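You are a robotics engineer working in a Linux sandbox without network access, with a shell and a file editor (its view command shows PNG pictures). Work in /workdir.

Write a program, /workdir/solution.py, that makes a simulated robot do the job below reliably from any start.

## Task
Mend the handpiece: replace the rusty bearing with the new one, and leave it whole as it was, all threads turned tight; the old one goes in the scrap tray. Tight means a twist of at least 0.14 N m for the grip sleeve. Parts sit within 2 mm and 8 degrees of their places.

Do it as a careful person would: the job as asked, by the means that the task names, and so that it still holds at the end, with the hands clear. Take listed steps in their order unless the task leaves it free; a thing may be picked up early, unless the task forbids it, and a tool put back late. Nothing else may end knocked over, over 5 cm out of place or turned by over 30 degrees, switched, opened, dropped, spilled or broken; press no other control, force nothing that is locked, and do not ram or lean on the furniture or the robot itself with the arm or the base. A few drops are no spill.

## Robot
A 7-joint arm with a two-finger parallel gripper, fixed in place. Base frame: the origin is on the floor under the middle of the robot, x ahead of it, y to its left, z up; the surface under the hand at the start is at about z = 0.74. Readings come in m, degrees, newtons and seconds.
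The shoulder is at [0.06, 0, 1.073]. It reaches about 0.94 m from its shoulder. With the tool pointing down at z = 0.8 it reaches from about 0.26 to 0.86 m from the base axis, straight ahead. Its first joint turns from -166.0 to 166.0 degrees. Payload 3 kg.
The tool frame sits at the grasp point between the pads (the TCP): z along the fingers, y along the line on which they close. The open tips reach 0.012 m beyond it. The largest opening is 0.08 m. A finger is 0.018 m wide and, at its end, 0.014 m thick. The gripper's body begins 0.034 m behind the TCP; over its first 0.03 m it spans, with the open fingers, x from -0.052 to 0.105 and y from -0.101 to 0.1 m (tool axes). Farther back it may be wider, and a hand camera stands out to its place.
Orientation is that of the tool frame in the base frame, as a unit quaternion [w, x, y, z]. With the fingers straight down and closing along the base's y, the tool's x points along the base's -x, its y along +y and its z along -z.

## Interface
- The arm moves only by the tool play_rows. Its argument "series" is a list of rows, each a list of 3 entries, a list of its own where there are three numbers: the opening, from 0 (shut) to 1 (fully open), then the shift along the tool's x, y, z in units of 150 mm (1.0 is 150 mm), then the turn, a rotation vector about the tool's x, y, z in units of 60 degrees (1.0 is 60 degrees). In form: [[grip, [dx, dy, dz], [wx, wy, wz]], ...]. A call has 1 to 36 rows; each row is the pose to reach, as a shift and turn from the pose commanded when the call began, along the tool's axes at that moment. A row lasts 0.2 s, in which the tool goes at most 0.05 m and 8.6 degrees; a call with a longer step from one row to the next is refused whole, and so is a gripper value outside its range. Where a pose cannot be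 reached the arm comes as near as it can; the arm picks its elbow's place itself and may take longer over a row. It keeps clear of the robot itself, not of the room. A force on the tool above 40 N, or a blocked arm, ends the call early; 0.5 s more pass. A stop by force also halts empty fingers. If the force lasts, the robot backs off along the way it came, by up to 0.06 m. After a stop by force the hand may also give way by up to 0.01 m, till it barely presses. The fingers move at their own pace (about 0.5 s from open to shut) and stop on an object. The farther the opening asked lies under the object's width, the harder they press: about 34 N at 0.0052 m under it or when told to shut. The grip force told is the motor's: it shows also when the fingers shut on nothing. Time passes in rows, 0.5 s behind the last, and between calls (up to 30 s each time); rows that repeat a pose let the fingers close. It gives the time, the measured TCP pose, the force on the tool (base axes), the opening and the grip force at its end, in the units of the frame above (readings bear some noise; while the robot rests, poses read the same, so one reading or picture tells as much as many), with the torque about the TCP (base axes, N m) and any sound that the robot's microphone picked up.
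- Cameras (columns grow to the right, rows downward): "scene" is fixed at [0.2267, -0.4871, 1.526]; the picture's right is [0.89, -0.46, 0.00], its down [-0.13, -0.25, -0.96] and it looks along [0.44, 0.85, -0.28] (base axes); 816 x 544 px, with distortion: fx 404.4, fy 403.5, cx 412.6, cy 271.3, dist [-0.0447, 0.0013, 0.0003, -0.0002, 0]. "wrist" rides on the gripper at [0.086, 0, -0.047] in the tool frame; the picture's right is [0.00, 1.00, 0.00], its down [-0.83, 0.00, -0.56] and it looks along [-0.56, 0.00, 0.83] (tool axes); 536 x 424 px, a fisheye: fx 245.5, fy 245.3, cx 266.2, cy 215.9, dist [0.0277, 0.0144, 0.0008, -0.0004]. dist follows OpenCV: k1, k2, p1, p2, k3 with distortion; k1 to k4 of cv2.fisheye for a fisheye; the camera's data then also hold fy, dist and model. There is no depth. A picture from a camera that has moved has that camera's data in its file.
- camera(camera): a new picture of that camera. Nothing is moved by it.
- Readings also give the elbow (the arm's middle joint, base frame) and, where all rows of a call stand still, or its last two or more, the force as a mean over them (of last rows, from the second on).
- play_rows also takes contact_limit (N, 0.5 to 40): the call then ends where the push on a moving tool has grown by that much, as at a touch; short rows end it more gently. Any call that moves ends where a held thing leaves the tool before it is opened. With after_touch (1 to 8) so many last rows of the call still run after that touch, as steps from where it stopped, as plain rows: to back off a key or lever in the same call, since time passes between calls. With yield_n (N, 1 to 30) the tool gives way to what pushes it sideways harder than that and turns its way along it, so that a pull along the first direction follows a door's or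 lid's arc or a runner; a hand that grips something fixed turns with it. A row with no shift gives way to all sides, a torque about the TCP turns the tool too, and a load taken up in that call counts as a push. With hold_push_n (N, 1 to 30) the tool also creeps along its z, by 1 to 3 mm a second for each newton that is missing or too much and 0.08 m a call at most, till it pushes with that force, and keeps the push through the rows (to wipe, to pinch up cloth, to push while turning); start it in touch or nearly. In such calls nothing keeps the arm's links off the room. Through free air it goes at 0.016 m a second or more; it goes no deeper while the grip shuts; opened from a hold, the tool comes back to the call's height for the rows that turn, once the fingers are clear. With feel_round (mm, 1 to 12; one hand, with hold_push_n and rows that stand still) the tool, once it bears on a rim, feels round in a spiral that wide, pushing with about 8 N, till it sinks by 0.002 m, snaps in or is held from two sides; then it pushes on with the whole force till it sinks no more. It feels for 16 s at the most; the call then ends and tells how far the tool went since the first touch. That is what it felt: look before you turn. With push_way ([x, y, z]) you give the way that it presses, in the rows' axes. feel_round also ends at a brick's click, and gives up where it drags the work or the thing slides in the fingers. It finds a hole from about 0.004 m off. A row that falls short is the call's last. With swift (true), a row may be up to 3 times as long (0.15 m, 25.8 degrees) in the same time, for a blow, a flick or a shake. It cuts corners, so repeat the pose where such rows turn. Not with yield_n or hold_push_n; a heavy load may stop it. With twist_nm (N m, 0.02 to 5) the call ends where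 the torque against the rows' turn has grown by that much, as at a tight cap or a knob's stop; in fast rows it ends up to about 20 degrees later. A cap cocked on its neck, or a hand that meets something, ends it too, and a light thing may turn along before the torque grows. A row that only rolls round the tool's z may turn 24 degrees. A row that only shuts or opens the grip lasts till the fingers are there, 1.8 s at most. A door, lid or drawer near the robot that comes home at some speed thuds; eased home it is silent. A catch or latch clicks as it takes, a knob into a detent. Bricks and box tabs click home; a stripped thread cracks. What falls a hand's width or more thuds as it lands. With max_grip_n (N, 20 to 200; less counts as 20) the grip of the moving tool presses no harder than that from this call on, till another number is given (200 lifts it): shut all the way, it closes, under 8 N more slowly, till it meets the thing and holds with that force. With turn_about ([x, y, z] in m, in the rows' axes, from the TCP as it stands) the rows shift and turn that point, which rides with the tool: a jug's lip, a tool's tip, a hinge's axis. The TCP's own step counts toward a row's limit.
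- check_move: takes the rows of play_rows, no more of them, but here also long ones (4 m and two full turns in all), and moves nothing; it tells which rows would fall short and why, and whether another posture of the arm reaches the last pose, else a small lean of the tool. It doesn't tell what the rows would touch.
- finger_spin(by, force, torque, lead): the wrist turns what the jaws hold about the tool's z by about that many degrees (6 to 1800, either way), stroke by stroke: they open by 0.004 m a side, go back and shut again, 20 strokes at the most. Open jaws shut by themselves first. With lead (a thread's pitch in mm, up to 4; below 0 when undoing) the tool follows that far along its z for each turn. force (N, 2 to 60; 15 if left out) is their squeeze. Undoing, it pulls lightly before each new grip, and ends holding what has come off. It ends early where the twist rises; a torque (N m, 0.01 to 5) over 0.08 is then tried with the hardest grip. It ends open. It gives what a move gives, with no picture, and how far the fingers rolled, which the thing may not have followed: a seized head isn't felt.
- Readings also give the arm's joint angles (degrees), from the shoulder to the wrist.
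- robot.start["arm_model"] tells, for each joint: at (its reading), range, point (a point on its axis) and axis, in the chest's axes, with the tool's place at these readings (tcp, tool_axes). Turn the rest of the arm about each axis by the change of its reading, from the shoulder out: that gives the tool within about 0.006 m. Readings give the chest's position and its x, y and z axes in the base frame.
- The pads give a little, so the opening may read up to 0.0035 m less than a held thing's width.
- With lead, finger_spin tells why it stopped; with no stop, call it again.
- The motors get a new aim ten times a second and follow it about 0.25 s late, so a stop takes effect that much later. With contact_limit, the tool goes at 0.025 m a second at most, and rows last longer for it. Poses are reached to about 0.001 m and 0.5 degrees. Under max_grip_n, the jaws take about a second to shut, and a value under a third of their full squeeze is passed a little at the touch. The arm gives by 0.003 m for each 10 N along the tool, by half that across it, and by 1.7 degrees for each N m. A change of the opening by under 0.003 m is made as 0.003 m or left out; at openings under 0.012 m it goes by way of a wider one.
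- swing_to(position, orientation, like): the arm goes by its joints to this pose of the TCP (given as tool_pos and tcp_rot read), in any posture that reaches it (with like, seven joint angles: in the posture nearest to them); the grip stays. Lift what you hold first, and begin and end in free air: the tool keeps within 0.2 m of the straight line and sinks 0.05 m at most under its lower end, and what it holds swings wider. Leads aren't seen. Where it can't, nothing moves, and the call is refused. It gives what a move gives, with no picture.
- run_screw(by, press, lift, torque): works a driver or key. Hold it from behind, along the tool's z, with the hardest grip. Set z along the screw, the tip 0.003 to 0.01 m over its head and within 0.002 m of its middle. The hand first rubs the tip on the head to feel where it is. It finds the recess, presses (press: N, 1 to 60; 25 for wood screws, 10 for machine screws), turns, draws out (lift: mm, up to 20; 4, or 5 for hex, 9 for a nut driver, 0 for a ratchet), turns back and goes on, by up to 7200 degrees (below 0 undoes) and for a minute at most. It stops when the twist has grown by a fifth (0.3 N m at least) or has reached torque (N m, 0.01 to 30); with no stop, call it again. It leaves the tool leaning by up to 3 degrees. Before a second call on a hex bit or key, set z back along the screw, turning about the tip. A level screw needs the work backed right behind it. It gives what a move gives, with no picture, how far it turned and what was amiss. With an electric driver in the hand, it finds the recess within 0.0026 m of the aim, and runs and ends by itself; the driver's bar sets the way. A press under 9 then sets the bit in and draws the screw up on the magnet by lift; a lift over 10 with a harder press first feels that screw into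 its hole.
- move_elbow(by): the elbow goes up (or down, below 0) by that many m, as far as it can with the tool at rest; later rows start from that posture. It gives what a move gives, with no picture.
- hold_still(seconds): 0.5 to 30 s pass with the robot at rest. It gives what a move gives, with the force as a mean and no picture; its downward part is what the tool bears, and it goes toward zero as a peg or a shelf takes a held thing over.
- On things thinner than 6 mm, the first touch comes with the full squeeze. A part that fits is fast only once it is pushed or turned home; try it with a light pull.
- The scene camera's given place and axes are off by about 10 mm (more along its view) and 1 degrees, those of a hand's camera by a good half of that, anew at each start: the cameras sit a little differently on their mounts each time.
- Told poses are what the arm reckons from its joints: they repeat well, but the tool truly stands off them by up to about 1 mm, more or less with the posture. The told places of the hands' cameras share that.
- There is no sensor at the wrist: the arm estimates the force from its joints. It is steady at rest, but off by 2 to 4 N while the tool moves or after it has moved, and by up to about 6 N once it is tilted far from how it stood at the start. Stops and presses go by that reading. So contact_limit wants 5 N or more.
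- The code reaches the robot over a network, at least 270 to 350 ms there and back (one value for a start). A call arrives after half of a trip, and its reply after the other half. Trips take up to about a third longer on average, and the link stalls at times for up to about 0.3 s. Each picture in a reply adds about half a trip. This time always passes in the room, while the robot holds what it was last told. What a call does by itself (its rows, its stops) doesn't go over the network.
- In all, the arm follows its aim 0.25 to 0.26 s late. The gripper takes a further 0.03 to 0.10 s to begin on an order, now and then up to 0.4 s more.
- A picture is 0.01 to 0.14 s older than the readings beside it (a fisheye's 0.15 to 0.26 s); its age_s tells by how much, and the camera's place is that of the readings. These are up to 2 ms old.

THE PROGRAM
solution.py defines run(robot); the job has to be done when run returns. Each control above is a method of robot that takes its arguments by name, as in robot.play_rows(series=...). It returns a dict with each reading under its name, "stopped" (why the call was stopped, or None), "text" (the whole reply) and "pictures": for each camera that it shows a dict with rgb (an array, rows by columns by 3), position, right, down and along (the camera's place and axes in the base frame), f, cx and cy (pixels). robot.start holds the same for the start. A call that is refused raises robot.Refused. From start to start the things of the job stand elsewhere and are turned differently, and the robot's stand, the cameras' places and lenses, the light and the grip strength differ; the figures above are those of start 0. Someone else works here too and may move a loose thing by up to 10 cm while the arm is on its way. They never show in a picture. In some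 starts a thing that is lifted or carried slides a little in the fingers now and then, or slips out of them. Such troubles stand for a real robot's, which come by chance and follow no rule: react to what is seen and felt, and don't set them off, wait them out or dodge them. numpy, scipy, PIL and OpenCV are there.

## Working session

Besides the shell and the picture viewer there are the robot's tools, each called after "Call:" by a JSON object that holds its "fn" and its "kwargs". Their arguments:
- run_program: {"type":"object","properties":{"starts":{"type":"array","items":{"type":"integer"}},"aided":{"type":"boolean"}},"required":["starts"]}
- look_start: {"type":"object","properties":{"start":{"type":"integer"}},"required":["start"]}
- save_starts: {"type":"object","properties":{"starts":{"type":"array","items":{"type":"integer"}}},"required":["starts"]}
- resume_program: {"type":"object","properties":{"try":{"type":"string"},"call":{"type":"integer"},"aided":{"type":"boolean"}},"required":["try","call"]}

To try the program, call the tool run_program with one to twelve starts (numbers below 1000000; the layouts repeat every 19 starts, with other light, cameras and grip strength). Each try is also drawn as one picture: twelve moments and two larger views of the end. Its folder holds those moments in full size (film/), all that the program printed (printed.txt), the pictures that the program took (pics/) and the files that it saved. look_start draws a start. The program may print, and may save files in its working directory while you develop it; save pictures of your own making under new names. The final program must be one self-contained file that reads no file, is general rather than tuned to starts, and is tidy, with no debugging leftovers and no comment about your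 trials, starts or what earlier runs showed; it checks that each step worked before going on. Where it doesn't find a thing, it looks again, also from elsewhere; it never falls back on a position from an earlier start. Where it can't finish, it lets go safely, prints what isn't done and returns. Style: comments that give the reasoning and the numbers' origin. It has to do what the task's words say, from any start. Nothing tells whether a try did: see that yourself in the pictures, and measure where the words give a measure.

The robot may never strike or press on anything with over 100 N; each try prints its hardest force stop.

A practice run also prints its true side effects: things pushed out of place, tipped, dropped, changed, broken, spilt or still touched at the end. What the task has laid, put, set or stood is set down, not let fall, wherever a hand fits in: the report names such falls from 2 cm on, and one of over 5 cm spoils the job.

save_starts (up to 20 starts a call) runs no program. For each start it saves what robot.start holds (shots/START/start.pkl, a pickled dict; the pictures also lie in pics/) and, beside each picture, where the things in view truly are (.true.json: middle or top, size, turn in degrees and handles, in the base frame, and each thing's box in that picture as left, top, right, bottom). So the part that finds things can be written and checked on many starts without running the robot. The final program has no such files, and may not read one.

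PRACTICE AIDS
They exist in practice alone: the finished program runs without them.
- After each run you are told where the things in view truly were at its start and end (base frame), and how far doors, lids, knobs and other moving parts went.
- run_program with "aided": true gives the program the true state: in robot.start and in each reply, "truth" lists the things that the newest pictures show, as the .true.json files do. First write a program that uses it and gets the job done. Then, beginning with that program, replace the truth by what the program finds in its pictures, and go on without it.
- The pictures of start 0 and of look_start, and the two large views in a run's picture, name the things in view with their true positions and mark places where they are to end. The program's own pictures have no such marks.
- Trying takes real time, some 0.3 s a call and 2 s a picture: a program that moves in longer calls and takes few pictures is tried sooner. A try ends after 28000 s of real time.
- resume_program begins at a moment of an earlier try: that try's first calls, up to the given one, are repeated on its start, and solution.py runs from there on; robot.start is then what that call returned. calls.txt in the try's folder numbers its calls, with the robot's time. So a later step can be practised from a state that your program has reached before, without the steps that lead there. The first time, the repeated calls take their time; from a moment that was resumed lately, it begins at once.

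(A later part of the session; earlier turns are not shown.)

Call:
{"fn": "run_program", "kwargs": {"starts": [2,4,9,13,15,17,10,7], "aided": true}}

```text
start 2: the program ran to its end; ended at 184 s after 70 calls; force stops 0; side effects: motor worn is still touched; picture: runs/012_start2/film.png
truly, at the start (base frame, m): new bearing middle [0.76, -0.107, 0.765], turned -85.0 degrees; grip sleeve middle [0.808, 0.05, 0.853], turned -90.0 degrees; rubber polisher middle [0.808, 0.05, 0.892], turned -90.0 degrees; scrap tray top [0.91, -0.041, 0.744], turned -94.0 degrees
truly, at the end (base frame, m): new bearing middle [0.76, -0.107, 0.765], turned -85.0 degrees; grip sleeve middle [0.808, 0.236, 0.778], turned 88.0 degrees; rubber polisher middle [0.808, 0.182, 0.768], turned -87.0 degrees; rusty bearing middle [0.808, 0.05, 0.862], turned -71.0 degrees; scrap tray top [0.91, -0.041, 0.744], turned -94.0 degrees; parts board middle [0.808, 0.21, 0.754], turned -90.0 degrees; scrap tray middle [0.91, -0.041, 0.751], turned -94.0 degrees; bearing holder middle [0.762, -0.131, 0.753], turned -85.0 degrees; leaflet middle [1.114, -0.007, 0.873], turned -83.0 degrees
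yaw -87.0 c [0.808, 0.182, 0.768] w 0.0353
spun t 125.3 pos [0.8086, 0.0507, 0.8601] err [0. 0. 0.] yaw 211 lean -0 F [-2.0, -0.5, -0.2] T -0.12 w 0.0407 0.1 J [-17, 55, 30, 73, -30, 60, -193]  
['chest axes: [[1.0, 0.0, 0.0], [0.0, 1.0, 0.0], [0.0, 0.0, 1.0]]', 'fingers rolled: -931.0', 'strokes: 7']
spun t 142.6 pos [0.8082, 0.0499, 0.8659] err [0. 0. 0.] yaw 211 lean -0 F [-1.7, -1.5, -0.4] T -0.07 w 0.0258 39.7 J [-17, 54, 31, 73, -30, 60, -193] it has come off its thread and is still held 
['fingers rolled: -180.0', 'strokes: 2', 'stopped: it has come off its thread and is still held']
   spun grip sleeve inhand [-0.1 -0.2  3.9] tilt 1 yaw -59.0 c [0.808, 0.05, 0.862] w 0.0258
plan [0.808 0.236 0.778] [ 0.025 -2.489  0.     0.065  0.702]
   lift grip sleeve inhand [ 0.1 -0.6  4.6] tilt 1 yaw -59.0 c [0.808, 0.051, 0.93] w 0.0258
   carried grip sleeve inhand [ 1.3 -0.2  4.1] tilt 1 yaw 88.0 c [0.807, 0.236, 0.931] w 0.0258
   above grip sleeve inhand [ 0.6 -0.1  4.1] tilt 1 yaw 88.0 c [0.807, 0.236, 0.826] w 0.0258
   above grip sleeve inhand [ 1.5 -0.5  3.8] tilt 1 yaw 88.0 c [0.807, 0.236, 0.804] w 0.0258
parked t 162.1 pos [0.8088, 0.2361, 0.7827] err [0.7 0.  0. ] yaw -2 lean -0 F [-1.6, -2.2, 1.5] T -0.03 w 0.0258 40.0 J [18, 68, 0, 52, 0, 60, 20] stopped in row 9: the force on the tool changed by as much as was asked; th 
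   parked grip sleeve inhand [ 0.7 -0.1  4.7] tilt 0 yaw 88.0 c [0.808, 0.236, 0.778] w 0.0399
plan [ 0.91  -0.041  0.76 ] [ 9.14300e+00  1.57238e+02 -2.00000e+01  1.30000e-02  7.16000e-01]
grip t 173.2 pos [0.811, 0.1114, 0.863] err [ 3.  61.4  0. ] yaw 0 lean -20 F [-3.2, -0.7, 0.7] T -0.08 w 0.0 31.3 J [7, 76, 2, 24, 0, 93, 9]  
   grip rusty bearing inhand [  1.5 -61.4   2.1] tilt 0 yaw -90.0 c [0.808, 0.05, 0.861] w 0.0
DROP rusty bearing t 174.7 pos [0.811, 0.1114, 0.863] err [  3.   61.4 -37. ] yaw 0 lean -20 F [-3.1, -0.7, 0.7] T -0.09 w 0.0 31.1 J [7, 76, 2, 24, 0, 93, 9]  
   drop rusty bearing inhand [-15.7 -61.   50.3] tilt 0 yaw -70.0 c [0.808, 0.05, 0.861] w 0.0802
   drop rusty bearing inhand [  2.4 -61.8  51.9] tilt 0 yaw -70.0 c [0.808, 0.05, 0.861] w 0.0802
{'name': 'rusty bearing', 'centre': [0.808, 0.05, 0.861], 'size': [0.017, 0.017, 0.006], 'yaw': -70.0, 'tilt': 0, 'foot_top_z': [0.858, 0.864]}
   drop rusty bearing inhand [  6.4 -61.2  51.7] tilt 0 yaw -70.0 c [0.808, 0.05, 0.861] w 0.0802
   drop rusty bearing inhand [  6.  -61.6  14.8] tilt 7 yaw -71.0 c [0.808, 0.05, 0.862] w 0.0798
LOST rusty bearing

start 4: the program ran to its end; ended at 401 s after 146 calls; force stops 0; side effects: motor board tipped; motor board was pushed out of place; picture: runs/012_start4/film.png
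truly, at the start (base frame, m): new bearing middle [0.485, 0.548, 0.765], turned -40.0 degrees; grip sleeve middle [0.395, 0.677, 0.853], turned -45.0 degrees; rubber polisher middle [0.395, 0.677, 0.892], turned -45.0 degrees; scrap tray top [0.543, 0.665, 0.744], turned 32.0 degrees
truly, at the end (base frame, m): new bearing middle [0.459, 0.671, 0.748], turned -85.0 degrees; grip sleeve middle [0.395, 0.677, 0.853], turned -159.0 degrees; rubber polisher middle [0.2, 0.736, 0.746], turned 88.0 degrees; rusty bearing middle [0.543, 0.664, 0.747], turned -46.0 degrees; scrap tray top [0.543, 0.666, 0.744], turned 32.0 degrees; parts board middle [0.24, 0.726, 0.755], turned -158.0 degrees; scrap tray middle [0.543, 0.666, 0.751], turned 32.0 degrees; bearing holder middle [0.504, 0.532, 0.753], turned -40.0 degrees; leaflet middle [0.655, 0.866, 0.873], turned -43.0 degrees
ilt 0 yaw -156.0 c [0.395, 0.677, 0.857] w 0.0257
spun t 341.0 pos [0.394, 0.6783, 0.858] err [0. 0. 0.] yaw -46 lean -1 F [0.3, 0.4, -0.1] T -0.38 w 0.0405 0.1 J [67, 52, -4, 72, 5, 56, 107]  
['chest axes: [[1.0, 0.0, 0.0], [0.0, 1.0, 0.0], [0.0, 0.0, 1.0]]', 'fingers rolled: 990.0', 'strokes: 7']
spun t 364.9 pos [0.3938, 0.6786, 0.8577] err [0. 0. 0.] yaw 96 lean 1 F [0.4, 1.0, -0.9] T -0.19 w 0.0405 0.0 J [50, 54, 20, 71, -18, 58, -23] the twist at the wrist rose to the torque asked for 
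['fingers rolled: 87.0', 'strokes: 3', 'stopped: the twist at the wrist rose to the torque asked for']
   tight grip sleeve inhand [ 1.8 -1.   4.7] tilt 0 yaw -159.0 c [0.395, 0.677, 0.853] w 0.0405
   tight grip sleeve inhand [ 1.  -0.1 76.9] tilt 0 yaw -159.0 c [0.395, 0.677, 0.853] w 0.0446
   pol rubber polisher inhand [ 6.7  0.4 51.6] tilt 1 yaw -47.0 c [0.302, 0.769, 0.768] w 0.0346
grip t 380.5 pos [0.302, 0.7689, 0.7801] err [ 0.  -0.1  0.1] yaw 43 lean 8 F [-0.3, -0.1, -1.3] T -0.05 w 0.0194 41.6 J [68, 70, 9, 52, -15, 52, 37]  
   grip rubber polisher inhand [ 0.1 -1.3 12.2] tilt 0 yaw -49.0 c [0.304, 0.769, 0.768] w 0.0194
MOVED parts board [0.284, 0.789, 0.754] -47.0 [0.285, 0.789, 0.909] -47.0 t 385.4
   lift rubber polisher inhand [-0.3 -0.9 11.5] tilt 0 yaw -49.0 c [0.304, 0.769, 0.923] w 0.0194
MOVED parts board [0.285, 0.789, 0.909] -47.0 [0.377, 0.697, 0.909] -45.0 t 387.9
   carried rubber polisher inhand [ 0.6 -1.1 12.5] tilt 0 yaw -47.0 c [0.397, 0.677, 0.923] w 0.0194
MOVED parts board [0.377, 0.697, 0.909] -45.0 [0.377, 0.697, 0.898] -45.0 t 390.0
   above rubber polisher inhand [ 0.7 -1.2 11.5] tilt 0 yaw -47.0 c [0.397, 0.677, 0.912] w 0.0194
in t 392.2 pos [0.3953, 0.6772, 0.9235] err [0. 0. 0.] yaw 45 lean 8 F [-0.1, 0.5, 0.3] T 0.01 w 0.0194 40.9 J [56, 42, 11, 80, -13, 51, 26] stopped in row 3: the force on the tool changed by as much as was asked; th 
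   in rubber polisher inhand [ 0.5 -1.3 11.5] tilt 0 yaw -47.0 c [0.397, 0.677, 0.912] w 0.0194
in t 395.1 pos [0.3955, 0.6773, 0.9234] err [ 0.2  0.1 -0. ] yaw 45 lean 8 F [-0.7, 0.0, -0.1] T -0.04 w 0.0194 41.0 J [56, 43, 11, 80, -13, 51, 26] stopped in row 7: the force on the tool changed by as much as was asked; th 
   in rubber polisher inhand [ 0.  -0.6 11.5] tilt 0 yaw -47.0 c [0.397, 0.678, 0.912] w 0.0194
MOVED parts board [0.377, 0.697, 0.898] -45.0 [0.24, 0.725, 0.756] -158.0 t 398.9
   end rubber polisher inhand [ 95.8 178.6 198.1] tilt 72 yaw 88.0 c [0.2, 0.735, 0.747] w 0.0394

start 9: the program ran to its end; ended at 360 s after 139 calls; force stops 0; side effects: none; picture: runs/012_start9/film.png
truly, at the start (base frame, m): new bearing middle [0.559, 0.43, 0.765], turned -68.0 degrees; grip sleeve middle [0.465, 0.536, 0.853], turned -45.0 degrees; rubber polisher middle [0.465, 0.536, 0.892], turned -45.0 degrees; scrap tray top [0.66, 0.462, 0.744], turned -45.0 degrees
truly, at the end (base frame, m): grip sleeve middle [0.465, 0.536, 0.853], turned 127.0 degrees; rubber polisher middle [0.466, 0.536, 0.892], turned -44.0 degrees; rusty bearing middle [0.66, 0.462, 0.747], turned -53.0 degrees; scrap tray top [0.66, 0.462, 0.744], turned -45.0 degrees; parts board middle [0.352, 0.649, 0.754], turned -45.0 degrees; bearing holder middle [0.568, 0.408, 0.753], turned -68.0 degrees; scrap tray middle [0.66, 0.462, 0.751], turned -45.0 degrees; leaflet middle [0.647, 0.777, 0.873], turned -60.0 degrees
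, 0.536, 0.931] w 0.0255
   above grip sleeve inhand [-0.1 -0.2  3.8] tilt 0 yaw 129.0 c [0.465, 0.536, 0.921] w 0.0255
on t 239.3 pos [0.4649, 0.536, 0.8606] err [-0.1  0.  -0. ] yaw 45 lean 0 F [-0.5, -1.1, 2.3] T 0.03 w 0.0255 33.2 J [40, 37, 14, 99, -12, 46, 14] stopped in row 15: the force on the tool changed by as much as was asked; t 
   on grip sleeve inhand [-0.1 -0.1  3.6] tilt 0 yaw 128.0 c [0.465, 0.536, 0.857] w 0.0255
spun t 301.2 pos [0.4657, 0.5354, 0.8577] err [0. 0. 0.] yaw -75 lean 0 F [0.9, -0.9, -0.1] T -0.03 w 0.0405 0.2 J [68, 38, -18, 98, 15, 47, 119]  
['chest axes: [[1.0, 0.0, 0.0], [0.0, 1.0, 0.0], [0.0, 0.0, 1.0]]', 'fingers rolled: 1020.0', 'strokes: 7']
spun t 323.3 pos [0.465, 0.5361, 0.8578] err [0. 0. 0.] yaw 109 lean 0 F [-0.7, -1.9, 0.3] T 0.23 w 0.0403 0.1 J [36, 38, 19, 98, -15, 47, -48] the twist at the wrist rose to the torque asked for 
['fingers rolled: 42.0', 'strokes: 2', 'stopped: the twist at the wrist rose to the torque asked for']
   tight grip sleeve inhand [ 0.1 -0.   4.8] tilt 0 yaw 127.0 c [0.465, 0.536, 0.853] w 0.0403
   tight grip sleeve inhand [-0.2  0.1 77. ] tilt 0 yaw 127.0 c [0.465, 0.536, 0.853] w 0.0454
   pol rubber polisher inhand [-0.4  0.6 52.7] tilt 0 yaw -46.0 c [0.372, 0.629, 0.767] w 0.0353
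grip t 338.3 pos [0.3723, 0.6286, 0.7802] err [ 0.2 -0.3  0.2] yaw 44 lean 0 F [1.2, -1.5, 0.6] T 0.05 w 0.0185 33.7 J [56, 50, 10, 88, -11, 43, 26]  
   grip rubber polisher inhand [-0.   0.5 12.2] tilt 2 yaw -46.0 c [0.372, 0.629, 0.768] w 0.0185
   lift rubber polisher inhand [-0.2  0.4 13. ] tilt 2 yaw -46.0 c [0.372, 0.629, 0.922] w 0.0185
   carried rubber polisher inhand [-0.6  0.2 12.3] tilt 2 yaw -44.0 c [0.466, 0.537, 0.923] w 0.0185
   above rubber polisher inhand [ 0.   0.2 12.3] tilt 2 yaw -44.0 c [0.465, 0.536, 0.908] w 0.0185
in t 350.2 pos [0.4655, 0.5355, 0.9072] err [ 0.5 -0.5 -0. ] yaw 45 lean 0 F [1.6, -2.3, -0.7] T 0.08 w 0.0185 33.0 J [44, 32, 11, 98, -8, 50, 12] stopped in row 7: the force on the tool changed by as much as was asked; th 
   in rubber polisher inhand [-0.7  0.  13.2] tilt 2 yaw -44.0 c [0.466, 0.536, 0.894] w 0.0185
in t 353.2 pos [0.4656, 0.536, 0.9044] err [0.6 0.  9.4] yaw 45 lean 0 F [-1.0, -6.9, 13.5] T 0.03 w 0.0185 32.8 J [44, 33, 11, 98, -8, 50, 12]  ['heard: snap']
   in rubber polisher inhand [-0.2 -0.2 12.4] tilt 1 yaw -44.0 c [0.466, 0.536, 0.892] w 0.0185
   end rubber polisher inhand [-0.2 -0.8 54.3] tilt 1 yaw -44.0 c [0.466, 0.536, 0.892] w 0.0405

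start 13: the program ran to its end; ended at 359 s after 139 calls; force stops 0; side effects: none; picture: runs/012_start13/film.png
truly, at the start (base frame, m): new bearing middle [0.562, -0.079, 0.765], turned -74.0 degrees; grip sleeve middle [0.608, 0.0, 0.853], turned -90.0 degrees; rubber polisher middle [0.608, 0.0, 0.892], turned -90.0 degrees; scrap tray top [0.705, -0.028, 0.744], turned -105.0 degrees
truly, at the end (base frame, m): grip sleeve middle [0.608, 0.0, 0.853], turned 92.0 degrees; rubber polisher middle [0.608, 0.0, 0.892], turned -90.0 degrees; rusty bearing middle [0.705, -0.028, 0.747], turned -73.0 degrees; scrap tray top [0.705, -0.028, 0.744], turned -105.0 degrees; scrap tray middle [0.705, -0.028, 0.751], turned -105.0 degrees; bearing holder middle [0.569, -0.102, 0.753], turned -74.0 degrees; parts board middle [0.608, 0.16, 0.754], turned -90.0 degrees; leaflet middle [0.926, -0.051, 0.873], turned -94.0 degrees
nhand [-0.2  0.   8.2] tilt 1 yaw 92.0 c [0.609, 0.0, 0.917] w 0.0252
on t 238.5 pos [0.6081, 0.0001, 0.8656] err [ 0.1  0.1 -0. ] yaw 0 lean 0 F [1.5, 0.1, 0.9] T -0.11 w 0.0252 42.2 J [-25, 20, 25, 128, -15, 35, 10] stopped in row 14: the force on the tool changed by as much as was asked; t 
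   on grip sleeve inhand [ 0.1 -0.1  8.6] tilt 0 yaw 94.0 c [0.608, 0.0, 0.857] w 0.0252
spun t 300.6 pos [0.6081, 0.0006, 0.8652] err [0. 0. 0.] yaw -100 lean 1 F [1.6, 0.4, -0.3] T -0.22 w 0.0394 0.0 J [11, 19, -10, 128, 5, 34, 97]  
['chest axes: [[1.0, 0.0, 0.0], [0.0, 1.0, 0.0], [0.0, 0.0, 1.0]]', 'fingers rolled: 1000.0', 'strokes: 7']
spun t 323.4 pos [0.6082, 0.0004, 0.8672] err [0. 0. 0.] yaw 46 lean 0 F [0.5, -0.2, 0.7] T -0.21 w 0.038 0.2 J [10, 18, -10, 128, 5, 34, -50] the twist at the wrist rose to the torque asked for 
['fingers rolled: 69.0', 'strokes: 3', 'stopped: the twist at the wrist rose to the torque asked for']
   tight grip sleeve inhand [ 0.4 -0.1 14.2] tilt 0 yaw 92.0 c [0.608, 0.0, 0.853] w 0.038
   tight grip sleeve inhand [-0.   0.1 76.8] tilt 0 yaw 92.0 c [0.608, 0.0, 0.853] w 0.0449
   pol rubber polisher inhand [ 0.4  0.  52.6] tilt 0 yaw -86.0 c [0.608, 0.133, 0.767] w 0.0348
grip t 337.8 pos [0.6082, 0.1327, 0.7797] err [ 0.1 -0.2 -0.2] yaw 4 lean 0 F [1.9, -0.4, 0.8] T -0.16 w 0.0183 41.8 J [20, 32, -5, 123, 7, 25, 6]  
   grip rubber polisher inhand [ 0.2  0.3 11.7] tilt 1 yaw -86.0 c [0.608, 0.133, 0.768] w 0.0183
   lift rubber polisher inhand [-0.5  0.3 11.6] tilt 1 yaw -86.0 c [0.608, 0.133, 0.923] w 0.0183
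   carried rubber polisher inhand [ 0.1  0.5 12. ] tilt 1 yaw -90.0 c [0.608, 0.0, 0.923] w 0.0183
   above rubber polisher inhand [-0.1  0.1 11.4] tilt 1 yaw -90.0 c [0.608, 0.0, 0.909] w 0.0183
in t 349.3 pos [0.6083, -0.0002, 0.9144] err [ 0.3 -0.2  0. ] yaw 0 lean 0 F [0.1, 0.9, 1.8] T -0.18 w 0.0183 42.1 J [14, 13, -14, 127, 5, 40, -3] stopped in row 4: the force on the tool changed by as much as was asked; th 
   in rubber polisher inhand [ 0.4  0.2 12.4] tilt 1 yaw -90.0 c [0.608, 0.0, 0.902] w 0.0183
in t 353.1 pos [0.6081, 0.0007, 0.9035] err [0.1 0.7 0. ] yaw 0 lean 0 F [1.3, 0.3, 1.3] T -0.2 w 0.0183 41.7 J [14, 14, -14, 128, 5, 38, -4] stopped in row 11: the force on the tool changed by as much as was asked; t ['heard: snap']
   in rubber polisher inhand [ 0.1 -0.7 11.5] tilt 1 yaw -90.0 c [0.608, 0.0, 0.892] w 0.0183
   end rubber polisher inhand [ 0.5 -0.3 52.9] tilt 1 yaw -90.0 c [0.608, 0.0, 0.892] w 0.0403

start 15: the program ran to its end; ended at 364 s after 139 calls; force stops 0; side effects: none; picture: runs/012_start15/film.png
truly, at the start (base frame, m): new bearing middle [0.452, 0.451, 0.765], turned -30.0 degrees; grip sleeve middle [0.465, 0.536, 0.853], turned -45.0 degrees; rubber polisher middle [0.465, 0.536, 0.892], turned -45.0 degrees; scrap tray top [0.589, 0.556, 0.744], turned -57.0 degrees
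truly, at the end (base frame, m): grip sleeve middle [0.465, 0.536, 0.854], turned 145.0 degrees; rubber polisher middle [0.465, 0.536, 0.892], turned -45.0 degrees; rusty bearing middle [0.589, 0.557, 0.747], turned -44.0 degrees; scrap tray top [0.589, 0.556, 0.744], turned -57.0 degrees; bearing holder middle [0.473, 0.44, 0.753], turned -30.0 degrees; scrap tray middle [0.589, 0.556, 0.751], turned -57.0 degrees; parts board middle [0.352, 0.648, 0.754], turned -45.0 degrees; leaflet middle [0.749, 0.723, 0.873], turned -39.0 degrees
w 136.0 c [0.465, 0.538, 0.932] w 0.0258
   above grip sleeve inhand [-0.6  0.2  4.1] tilt 0 yaw 136.0 c [0.466, 0.537, 0.922] w 0.0258
on t 242.0 pos [0.4654, 0.5359, 0.8604] err [ 0.4 -0.1 -0. ] yaw 45 lean 0 F [-1.3, -0.8, 1.8] T 0.16 w 0.0258 29.7 J [42, 37, 12, 98, -11, 46, 14] stopped in row 16: the force on the tool changed by as much as was asked; t 
   on grip sleeve inhand [0.2 0.4 3.4] tilt 0 yaw 139.0 c [0.465, 0.536, 0.857] w 0.0258
spun t 303.6 pos [0.4657, 0.5356, 0.8582] err [0. 0. 0.] yaw -75 lean 0 F [-2.2, -0.8, 1.5] T -0.1 w 0.0406 0.1 J [70, 38, -19, 98, 16, 46, 119]  
['chest axes: [[1.0, 0.0, 0.0], [0.0, 1.0, 0.0], [0.0, 0.0, 1.0]]', 'fingers rolled: 1020.0', 'strokes: 7']
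spun t 327.7 pos [0.4659, 0.5358, 0.8584] err [0. 0. 0.] yaw 12 lean 0 F [-0.7, 0.1, 2.4] T 0.2 w 0.0402 0.1 J [53, 36, -1, 99, 0, 45, 41] the twist at the wrist rose to the torque asked for 
['fingers rolled: 75.0', 'strokes: 3', 'stopped: the twist at the wrist rose to the torque asked for']
   tight grip sleeve inhand [0.9 0.4 4.4] tilt 0 yaw 145.0 c [0.465, 0.536, 0.854] w 0.0402
   tight grip sleeve inhand [ 0.2  0.2 75.8] tilt 0 yaw 145.0 c [0.465, 0.536, 0.854] w 0.0451
   pol rubber polisher inhand [-0.5  0.4 52.9] tilt 0 yaw -46.0 c [0.372, 0.629, 0.767] w 0.0352
grip t 342.1 pos [0.372, 0.6288, 0.7796] err [-0.  -0.1 -0.3] yaw 44 lean 0 F [-1.1, -1.1, 0.3] T 0.06 w 0.0184 29.9 J [58, 50, 7, 88, -7, 43, 24]  
   grip rubber polisher inhand [-0.2  0.1 11.6] tilt 2 yaw -46.0 c [0.372, 0.629, 0.768] w 0.0184
   lift rubber polisher inhand [ 0.3  0.  12.5] tilt 2 yaw -46.0 c [0.372, 0.629, 0.923] w 0.0184
   carried rubber polisher inhand [-0.1 -0.2 12.3] tilt 2 yaw -45.0 c [0.466, 0.536, 0.923] w 0.0184
   above rubber polisher inhand [-0.4  0.2 12.5] tilt 2 yaw -45.0 c [0.465, 0.537, 0.908] w 0.0184
in t 354.7 pos [0.465, 0.5362, 0.9064] err [ 0.   0.1 -0. ] yaw 45 lean 0 F [-0.3, 0.7, -2.2] T 0.21 w 0.0184 30.0 J [48, 32, 5, 98, -4, 50, 10] stopped in row 7: the force on the tool changed by as much as was asked; th 
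   in rubber polisher inhand [ 0.1 -0.1 12.4] tilt 2 yaw -45.0 c [0.465, 0.536, 0.894] w 0.0184
in t 357.5 pos [0.465, 0.5365, 0.9039] err [0.  0.5 8.9] yaw 45 lean 0 F [-4.5, -5.8, 12.4] T 0.34 w 0.0184 29.7 J [48, 32, 5, 98, -4, 50, 10]  ['heard: snap']
   in rubber polisher inhand [ 0.3 -0.3 11.9] tilt 2 yaw -45.0 c [0.465, 0.536, 0.892] w 0.0184
   end rubber polisher inhand [-0.3  0.3 54.6] tilt 2 yaw -45.0 c [0.465, 0.536, 0.892] w 0.0394

start 17: the program ran to its end; ended at 359 s after 139 calls; force stops 0; side effects: none; picture: runs/012_start17/film.png
truly, at the start (base frame, m): new bearing middle [0.457, 0.591, 0.765], turned -40.0 degrees; grip sleeve middle [0.395, 0.536, 0.853], turned -45.0 degrees; rubber polisher middle [0.395, 0.536, 0.892], turned -45.0 degrees; scrap tray top [0.602, 0.443, 0.744], turned -63.0 degrees
truly, at the end (base frame, m): grip sleeve middle [0.395, 0.536, 0.854], turned 148.0 degrees; rubber polisher middle [0.394, 0.536, 0.892], turned -45.0 degrees; rusty bearing middle [0.602, 0.443, 0.747], turned -61.0 degrees; scrap tray top [0.602, 0.443, 0.744], turned -63.0 degrees; bearing holder middle [0.476, 0.576, 0.753], turned -40.0 degrees; parts board middle [0.28, 0.649, 0.754], turned -46.0 degrees; scrap tray middle [0.602, 0.443, 0.751], turned -63.0 degrees; leaflet middle [0.645, 0.747, 0.873], turned -37.0 degrees
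0 c [0.396, 0.537, 0.931] w 0.0255
   above grip sleeve inhand [-0.3  0.7  4.1] tilt 0 yaw 139.0 c [0.395, 0.537, 0.921] w 0.0255
on t 237.0 pos [0.3946, 0.5356, 0.8609] err [-0.4 -0.4  0. ] yaw 45 lean 0 F [0.5, -0.5, 0.6] T 0.11 w 0.0255 36.3 J [44, 31, 15, 109, -12, 42, 20] stopped in row 16: the force on the tool changed by as much as was asked; t 
   on grip sleeve inhand [-0.6  0.   3.9] tilt 0 yaw 142.0 c [0.395, 0.536, 0.857] w 0.0255
spun t 299.3 pos [0.3942, 0.5353, 0.8576] err [0. 0. 0.] yaw -76 lean 0 F [1.4, -1.8, 0.7] T 0.16 w 0.0395 0.0 J [84, 34, -28, 108, 23, 44, 119]  
['chest axes: [[1.0, 0.0, 0.0], [0.0, 1.0, 0.0], [0.0, 0.0, 1.0]]', 'fingers rolled: 1020.0', 'strokes: 7']
spun t 325.0 pos [0.394, 0.5354, 0.8586] err [0. 0. 0.] yaw 13 lean -0 F [1.9, -0.7, -0.5] T -0.13 w 0.0403 0.0 J [63, 31, -5, 109, 4, 41, 42] the twist at the wrist rose to the torque asked for 
['fingers rolled: 147.0', 'strokes: 3', 'stopped: the twist at the wrist rose to the torque asked for']
   tight grip sleeve inhand [-1.1  0.4  4.6] tilt 0 yaw 148.0 c [0.395, 0.536, 0.854] w 0.0403
   tight grip sleeve inhand [-0.2  0.4 75.9] tilt 0 yaw 148.0 c [0.395, 0.536, 0.854] w 0.0452
   pol rubber polisher inhand [ 0.3  0.2 53.1] tilt 0 yaw -41.0 c [0.3, 0.629, 0.767] w 0.0352
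grip t 338.9 pos [0.3002, 0.629, 0.7798] err [ 0.2  0.  -0.1] yaw 49 lean 0 F [0.2, 0.1, 1.2] T 0.14 w 0.0185 36.2 J [67, 45, 2, 96, -2, 38, 21]  
   grip rubber polisher inhand [ 0.1  0.2 11.8] tilt 1 yaw -41.0 c [0.3, 0.629, 0.768] w 0.0185
   lift rubber polisher inhand [ 1.   0.4 12.5] tilt 1 yaw -41.0 c [0.299, 0.628, 0.923] w 0.0185
   carried rubber polisher inhand [ 0.9  0.5 12.1] tilt 1 yaw -45.0 c [0.394, 0.536, 0.923] w 0.0185
   above rubber polisher inhand [ 1.3  0.6 12.6] tilt 1 yaw -45.0 c [0.394, 0.536, 0.908] w 0.0185
in t 350.5 pos [0.3948, 0.5366, 0.9083] err [-0.2  0.5 -0. ] yaw 45 lean 0 F [2.2, 2.7, -1.9] T -0.05 w 0.0185 35.7 J [57, 26, 1, 108, 0, 46, 13] stopped in row 6: the force on the tool changed by as much as was asked; th 
   in rubber polisher inhand [ 1.   0.1 12.3] tilt 1 yaw -45.0 c [0.394, 0.536, 0.896] w 0.0185
in t 353.4 pos [0.395, 0.5366, 0.9038] err [0.  0.6 8.8] yaw 45 lean 0 F [-2.6, -3.0, 12.3] T 0.05 w 0.0185 36.0 J [57, 26, 1, 109, 0, 45, 13]  ['heard: snap']
   in rubber polisher inhand [ 1.2  0.2 11.8] tilt 1 yaw -45.0 c [0.394, 0.536, 0.892] w 0.0185
   end rubber polisher inhand [ 0.9  0.4 54.8] tilt 1 yaw -45.0 c [0.394, 0.536, 0.892] w 0.0405

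start 10: the program ran to its end; ended at 368 s after 139 calls; force stops 0; side effects: none; picture: runs/012_start10/film.png
truly, at the start (base frame, m): new bearing middle [0.534, 0.521, 0.765], turned -39.0 degrees; grip sleeve middle [0.465, 0.607, 0.853], turned -45.0 degrees; rubber polisher middle [0.465, 0.607, 0.892], turned -45.0 degrees; scrap tray top [0.642, 0.556, 0.744], turned -40.0 degrees
truly, at the end (base frame, m): grip sleeve middle [0.465, 0.607, 0.854], turned 143.0 degrees; rubber polisher middle [0.466, 0.607, 0.892], turned -45.0 degrees; rusty bearing middle [0.663, 0.564, 0.747], turned -91.0 degrees; scrap tray top [0.642, 0.556, 0.744], turned -40.0 degrees; bearing holder middle [0.552, 0.506, 0.753], turned -39.0 degrees; parts board middle [0.352, 0.72, 0.754], turned -45.0 degrees; scrap tray middle [0.642, 0.556, 0.751], turned -40.0 degrees; leaflet middle [0.69, 0.793, 0.873], turned -33.0 degrees
aw 140.0 c [0.465, 0.607, 0.93] w 0.0256
   above grip sleeve inhand [0.3 0.3 4.6] tilt 0 yaw 140.0 c [0.465, 0.607, 0.92] w 0.0256
on t 246.7 pos [0.4658, 0.6067, 0.8611] err [ 0.8 -0.3 -0. ] yaw 45 lean 0 F [1.4, 0.4, 1.7] T 0.04 w 0.0256 30.8 J [48, 46, 10, 81, -9, 53, 16] stopped in row 15: the force on the tool changed by as much as was asked; t 
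   on grip sleeve inhand [0.4 0.8 4.1] tilt 0 yaw 140.0 c [0.465, 0.607, 0.857] w 0.0256
spun t 308.2 pos [0.465, 0.6071, 0.8595] err [0. 0. 0.] yaw -56 lean 0 F [0.7, 0.4, 0.7] T 0.14 w 0.0406 0.0 J [61, 47, -6, 80, 5, 54, 109]  
['chest axes: [[1.0, 0.0, 0.0], [0.0, 1.0, 0.0], [0.0, 0.0, 1.0]]', 'fingers rolled: 1000.0', 'strokes: 7']
spun t 330.1 pos [0.4649, 0.6063, 0.8594] err [0. 0. 0.] yaw 39 lean -0 F [0.4, 1.2, 0.4] T -0.01 w 0.0402 0.1 J [48, 47, 11, 80, -10, 54, 23] the twist at the wrist rose to the torque asked for 
['fingers rolled: 64.0', 'strokes: 3', 'stopped: the twist at the wrist rose to the torque asked for']
   tight grip sleeve inhand [-0.5  0.5  5.4] tilt 0 yaw 143.0 c [0.465, 0.607, 0.854] w 0.0402
   tight grip sleeve inhand [-0.1 -0.1 76.1] tilt 0 yaw 143.0 c [0.465, 0.607, 0.854] w 0.0452
   pol rubber polisher inhand [ 1.   1.1 53.4] tilt 0 yaw -44.0 c [0.372, 0.699, 0.767] w 0.0352
grip t 345.4 pos [0.3722, 0.6987, 0.78] err [ 0.2 -0.2  0. ] yaw 46 lean 0 F [-0.1, 0.8, 0.5] T 0.09 w 0.0185 30.8 J [58, 63, 12, 63, -13, 55, 26]  
   grip rubber polisher inhand [-0.1  0.4 12. ] tilt 1 yaw -44.0 c [0.372, 0.699, 0.768] w 0.0185
   lift rubber polisher inhand [-0.1 -0.2 12.8] tilt 1 yaw -44.0 c [0.372, 0.699, 0.922] w 0.0185
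   carried rubber polisher inhand [ 0.3  0.9 12.9] tilt 1 yaw -45.0 c [0.464, 0.607, 0.922] w 0.0185
   above rubber polisher inhand [ 0.1  0.8 12.1] tilt 1 yaw -45.0 c [0.464, 0.607, 0.908] w 0.0185
in t 357.8 pos [0.4656, 0.6061, 0.9074] err [ 0.6 -0.9 -0. ] yaw 45 lean 0 F [1.6, 0.9, 0.5] T 0.15 w 0.0185 30.9 J [47, 43, 13, 80, -10, 58, 16] stopped in row 7: the force on the tool changed by as much as was asked; th 
   in rubber polisher inhand [ 0.5  0.4 12.4] tilt 1 yaw -45.0 c [0.465, 0.606, 0.895] w 0.0185
in t 360.8 pos [0.4658, 0.6066, 0.904] err [ 0.8 -0.4  9. ] yaw 45 lean 0 F [0.0, -4.6, 13.2] T 0.08 w 0.0185 30.6 J [47, 43, 12, 80, -10, 57, 16]  ['heard: snap']
   in rubber polisher inhand [-0.3  0.1 12. ] tilt 1 yaw -45.0 c [0.466, 0.607, 0.892] w 0.0185
   end rubber polisher inhand [-0.5 -0.2 53.6] tilt 1 yaw -45.0 c [0.466, 0.607, 0.892] w 0.0406

start 7: the program ran to its end; ended at 357 s after 139 calls; force stops 0; side effects: none; picture: runs/012_start7/film.png
truly, at the start (base frame, m): new bearing middle [0.51, -0.037, 0.765], turned -62.0 degrees; grip sleeve middle [0.608, 0.0, 0.853], turned -90.0 degrees; rubber polisher middle [0.608, 0.0, 0.892], turned -90.0 degrees; scrap tray top [0.635, -0.171, 0.744], turned -87.0 degrees; bearing holder middle [0.521, -0.059, 0.753], turned -62.0 degrees; scrap tray middle [0.635, -0.171, 0.751], turned -87.0 degrees
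truly, at the end (base frame, m): grip sleeve middle [0.608, 0.0, 0.854], turned 103.0 degrees; rubber polisher middle [0.608, 0.0, 0.892], turned -90.0 degrees; rusty bearing middle [0.635, -0.17, 0.747], turned -86.0 degrees; scrap tray top [0.635, -0.171, 0.744], turned -87.0 degrees; bearing holder middle [0.521, -0.059, 0.753], turned -62.0 degrees; parts board middle [0.608, 0.161, 0.754], turned -90.0 degrees; scrap tray middle [0.635, -0.171, 0.751], turned -87.0 degrees; leaflet middle [0.857, -0.085, 0.873], turned -87.0 degrees
[-0.5 -0.1  5.1] tilt 0 yaw 100.0 c [0.609, 0.0, 0.92] w 0.0254
on t 237.3 pos [0.6076, -0.0001, 0.8611] err [-0.4 -0.1  0. ] yaw 0 lean 0 F [0.5, -0.4, 1.6] T 0.14 w 0.0254 36.8 J [-24, 21, 23, 127, -15, 34, 10] stopped in row 15: the force on the tool changed by as much as was asked; t 
   on grip sleeve inhand [-0.4  0.1  4.1] tilt 0 yaw 101.0 c [0.608, 0.0, 0.857] w 0.0254
spun t 298.5 pos [0.6078, 0.0001, 0.8585] err [0. 0. 0.] yaw -101 lean 1 F [0.1, 1.2, -0.4] T 0.05 w 0.0394 0.0 J [12, 20, -12, 128, 6, 33, 97]  
['chest axes: [[1.0, 0.0, 0.0], [0.0, 1.0, 0.0], [0.0, 0.0, 1.0]]', 'fingers rolled: 1000.0', 'strokes: 7']
spun t 322.1 pos [0.6075, -0.0004, 0.8582] err [0. 0. 0.] yaw 59 lean -1 F [-0.9, 0.4, 0.1] T -0.01 w 0.0394 0.0 J [6, 19, -6, 128, 2, 33, -60] the twist at the wrist rose to the torque asked for 
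['fingers rolled: 69.0', 'strokes: 3', 'stopped: the twist at the wrist rose to the torque asked for']
   tight grip sleeve inhand [-0.7 -0.2  4.2] tilt 0 yaw 103.0 c [0.608, 0.0, 0.854] w 0.0394
   tight grip sleeve inhand [-0.1 -0.1 76.1] tilt 0 yaw 103.0 c [0.608, 0.0, 0.854] w 0.0452
   pol rubber polisher inhand [ 0.2 -0.1 52.5] tilt 0 yaw -86.0 c [0.608, 0.132, 0.767] w 0.0355
grip t 336.6 pos [0.6085, 0.1318, 0.78] err [ 0.4 -0.2  0. ] yaw 4 lean 0 F [-0.7, -0.6, 1.0] T 0.09 w 0.0183 37.2 J [17, 32, -3, 123, 4, 26, 7]  
   grip rubber polisher inhand [ 0.5  0.2 12. ] tilt 1 yaw -86.0 c [0.608, 0.132, 0.768] w 0.0183
   lift rubber polisher inhand [-0.3  1.2 12.6] tilt 1 yaw -86.0 c [0.608, 0.133, 0.923] w 0.0183
   carried rubber polisher inhand [-0.2  0.2 12.1] tilt 1 yaw -90.0 c [0.608, 0.0, 0.923] w 0.0183
   above rubber polisher inhand [-0.1  0.7 12.3] tilt 1 yaw -90.0 c [0.608, 0.001, 0.908] w 0.0183
in t 347.9 pos [0.6083, -0.0005, 0.9138] err [ 0.3 -0.5  0. ] yaw 0 lean 0 F [0.0, 0.6, -0.2] T 0.03 w 0.0183 37.0 J [9, 13, -9, 127, 3, 40, -2] stopped in row 4: the force on the tool changed by as much as was asked; th 
   in rubber polisher inhand [ 0.3  0.5 12.8] tilt 1 yaw -90.0 c [0.608, 0.0, 0.901] w 0.0183
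in t 351.5 pos [0.6082, -0.0005, 0.9039] err [ 0.2 -0.5  0. ] yaw 0 lean 0 F [0.4, -1.3, 1.6] T 0.19 w 0.0183 36.5 J [9, 14, -9, 128, 3, 38, -2] stopped in row 11: the force on the tool changed by as much as was asked; t ['heard: snap']
   in rubber polisher inhand [ 0.2  0.5 11.9] tilt 1 yaw -90.0 c [0.608, 0.0, 0.892] w 0.0183
   end rubber polisher inhand [ 0.2  0.4 52.7] tilt 1 yaw -90.0 c [0.608, 0.0, 0.892] w 0.0406
```

```bash
cd /workdir; grep -hE "^(leaflet|DROP|LOST|MOVED|STOP|plan|Trace)" /dev/null; for d in runs/012_*; do echo $d; grep -E "^(leaflet|DROP|LOST|MOVED|STOP|plan|Trace)" $d/printed.txt | cut -c1-220; done
```

```text
runs/012_start10
leaflet [ 0.291 -0.028] 12.0 [0.42, 0.193, 0.265]
plan [0.372 0.7   0.78 ] [1.0000e-02 4.5997e+01 0.0000e+00 1.8000e-02 6.8400e-01]
plan [0.334 0.737 0.778] [4.6000e-02 4.9642e+01 0.0000e+00 6.3000e-02 7.0400e-01]
plan [0.642 0.556 0.76 ] [1.0130e+00 4.3691e+01 8.0000e+00 1.5000e-02 6.9900e-01]
plan [0.534 0.521 0.765] [4.2700e-01 8.7704e+01 0.0000e+00 1.8000e-02 6.2500e-01]
runs/012_start13
leaflet [ 0.318 -0.051] -4.0 [0.42, 0.193, 0.265]
plan [0.608 0.132 0.78 ] [0.035 3.543 0.    0.017 0.483]
plan [0.608 0.186 0.778] [ 0.013 -1.252  0.     0.065  0.499]
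plan [ 0.705 -0.028  0.76 ] [2.5020e+00 1.7514e+01 0.0000e+00 8.0000e-03 5.6800e-01]
plan [ 0.562 -0.079  0.765] [3.1100e-01 3.1057e+01 0.0000e+00 1.5000e-02 4.3200e-01]
runs/012_start15
leaflet [ 0.333 -0.069] 6.0 [0.42, 0.193, 0.265]
plan [0.372 0.629 0.78 ] [1.4000e-02 4.3639e+01 0.0000e+00 1.8000e-02 6.2000e-01]
plan [0.334 0.667 0.778] [2.7000e-02 4.7707e+01 0.0000e+00 6.4000e-02 6.3900e-01]
plan [0.589 0.556 0.76 ] [1.4000e-02 4.6425e+01 0.0000e+00 1.6000e-02 6.8800e-01]
plan [0.452 0.451 0.765] [1.4000e-01 5.9003e+01 0.0000e+00 1.4000e-02 5.1900e-01]
runs/012_start17
leaflet [ 0.326 -0.028] 8.0 [0.42, 0.193, 0.265]
plan [0.301 0.629 0.78 ] [4.1000e-02 4.9058e+01 0.0000e+00 1.8000e-02 5.9200e-01]
plan [0.263 0.668 0.778] [1.9000e-02 4.3094e+01 0.0000e+00 6.5000e-02 6.1600e-01]
plan [0.602 0.443 0.76 ] [4.3000e-02 4.9261e+01 0.0000e+00 1.7000e-02 6.2100e-01]
plan [0.457 0.591 0.765] [5.6090e+00 7.6109e+01 0.0000e+00 3.0000e-03 6.3200e-01]
runs/012_start2
leaflet [ 0.306 -0.057] 7.0 [0.42, 0.193, 0.265]
plan [0.808 0.182 0.78 ] [0.037 3.675 0.    0.017 0.687]
plan [0.808 0.236 0.778] [ 0.025 -2.489  0.     0.065  0.702]
plan [ 0.91  -0.041  0.76 ] [ 9.14300e+00  1.57238e+02 -2.00000e+01  1.30000e-02  7.16000e-01]
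DROP rusty bearing t 174.7 pos [0.811, 0.1114, 0.863] err [  3.   61.4 -37. ] yaw 0 lean -20 F [-3.1, -0.7, 0.7] T -0.09 w 0.0 31.1 J [7, 76, 2, 24, 0, 93, 9]  
LOST rusty bearing
runs/012_start4
leaflet [ 0.317 -0.05 ] 2.0 [0.42, 0.193, 0.265]
plan [0.301 0.771 0.78 ] [1.023e+00 4.266e+01 8.000e+00 1.900e-02 7.030e-01]
plan [0.263 0.808 0.778] [2.1090e+00 5.5929e+01 1.6000e+01 4.2000e-02 7.0500e-01]
plan [0.543 0.665 0.76 ] [5.7400e+00 4.4009e+01 1.6000e+01 6.0000e-03 6.9500e-01]
plan [0.485 0.548 0.765] [2.8000e-02 4.2205e+01 0.0000e+00 2.2000e-02 6.1400e-01]
MOVED parts board [0.284, 0.789, 0.754] -47.0 [0.285, 0.789, 0.909] -47.0 t 385.4
MOVED parts board [0.285, 0.789, 0.909] -47.0 [0.377, 0.697, 0.909] -45.0 t 387.9
MOVED parts board [0.377, 0.697, 0.909] -45.0 [0.377, 0.697, 0.898] -45.0 t 390.0
MOVED parts board [0.377, 0.697, 0.898] -45.0 [0.24, 0.725, 0.756] -158.0 t 398.9
runs/012_start7
leaflet [ 0.249 -0.085] 3.0 [0.42, 0.193, 0.265]
plan [0.608 0.132 0.78 ] [0.035 3.543 0.    0.017 0.483]
plan [0.608 0.187 0.778] [ 0.012 -1.158  0.     0.066  0.499]
plan [ 0.635 -0.171  0.76 ] [0.034 3.438 0.    0.017 0.523]
plan [ 0.51  -0.037  0.765] [ 0.047 -4.7    0.     0.024  0.377]
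runs/012_start9
leaflet [0.299 0.042] -15.0 [0.42, 0.193, 0.265]
plan [0.372 0.629 0.78 ] [1.4000e-02 4.3639e+01 0.0000e+00 1.8000e-02 6.2000e-01]
plan [0.334 0.667 0.778] [2.7000e-02 4.7707e+01 0.0000e+00 6.4000e-02 6.3900e-01]
plan [0.66  0.462 0.76 ] [2.6000e-02 4.7596e+01 0.0000e+00 1.7000e-02 6.7800e-01]
plan [0.559 0.43  0.765] [4.2000e-02 4.0752e+01 0.0000e+00 2.1000e-02 5.8000e-01]
```

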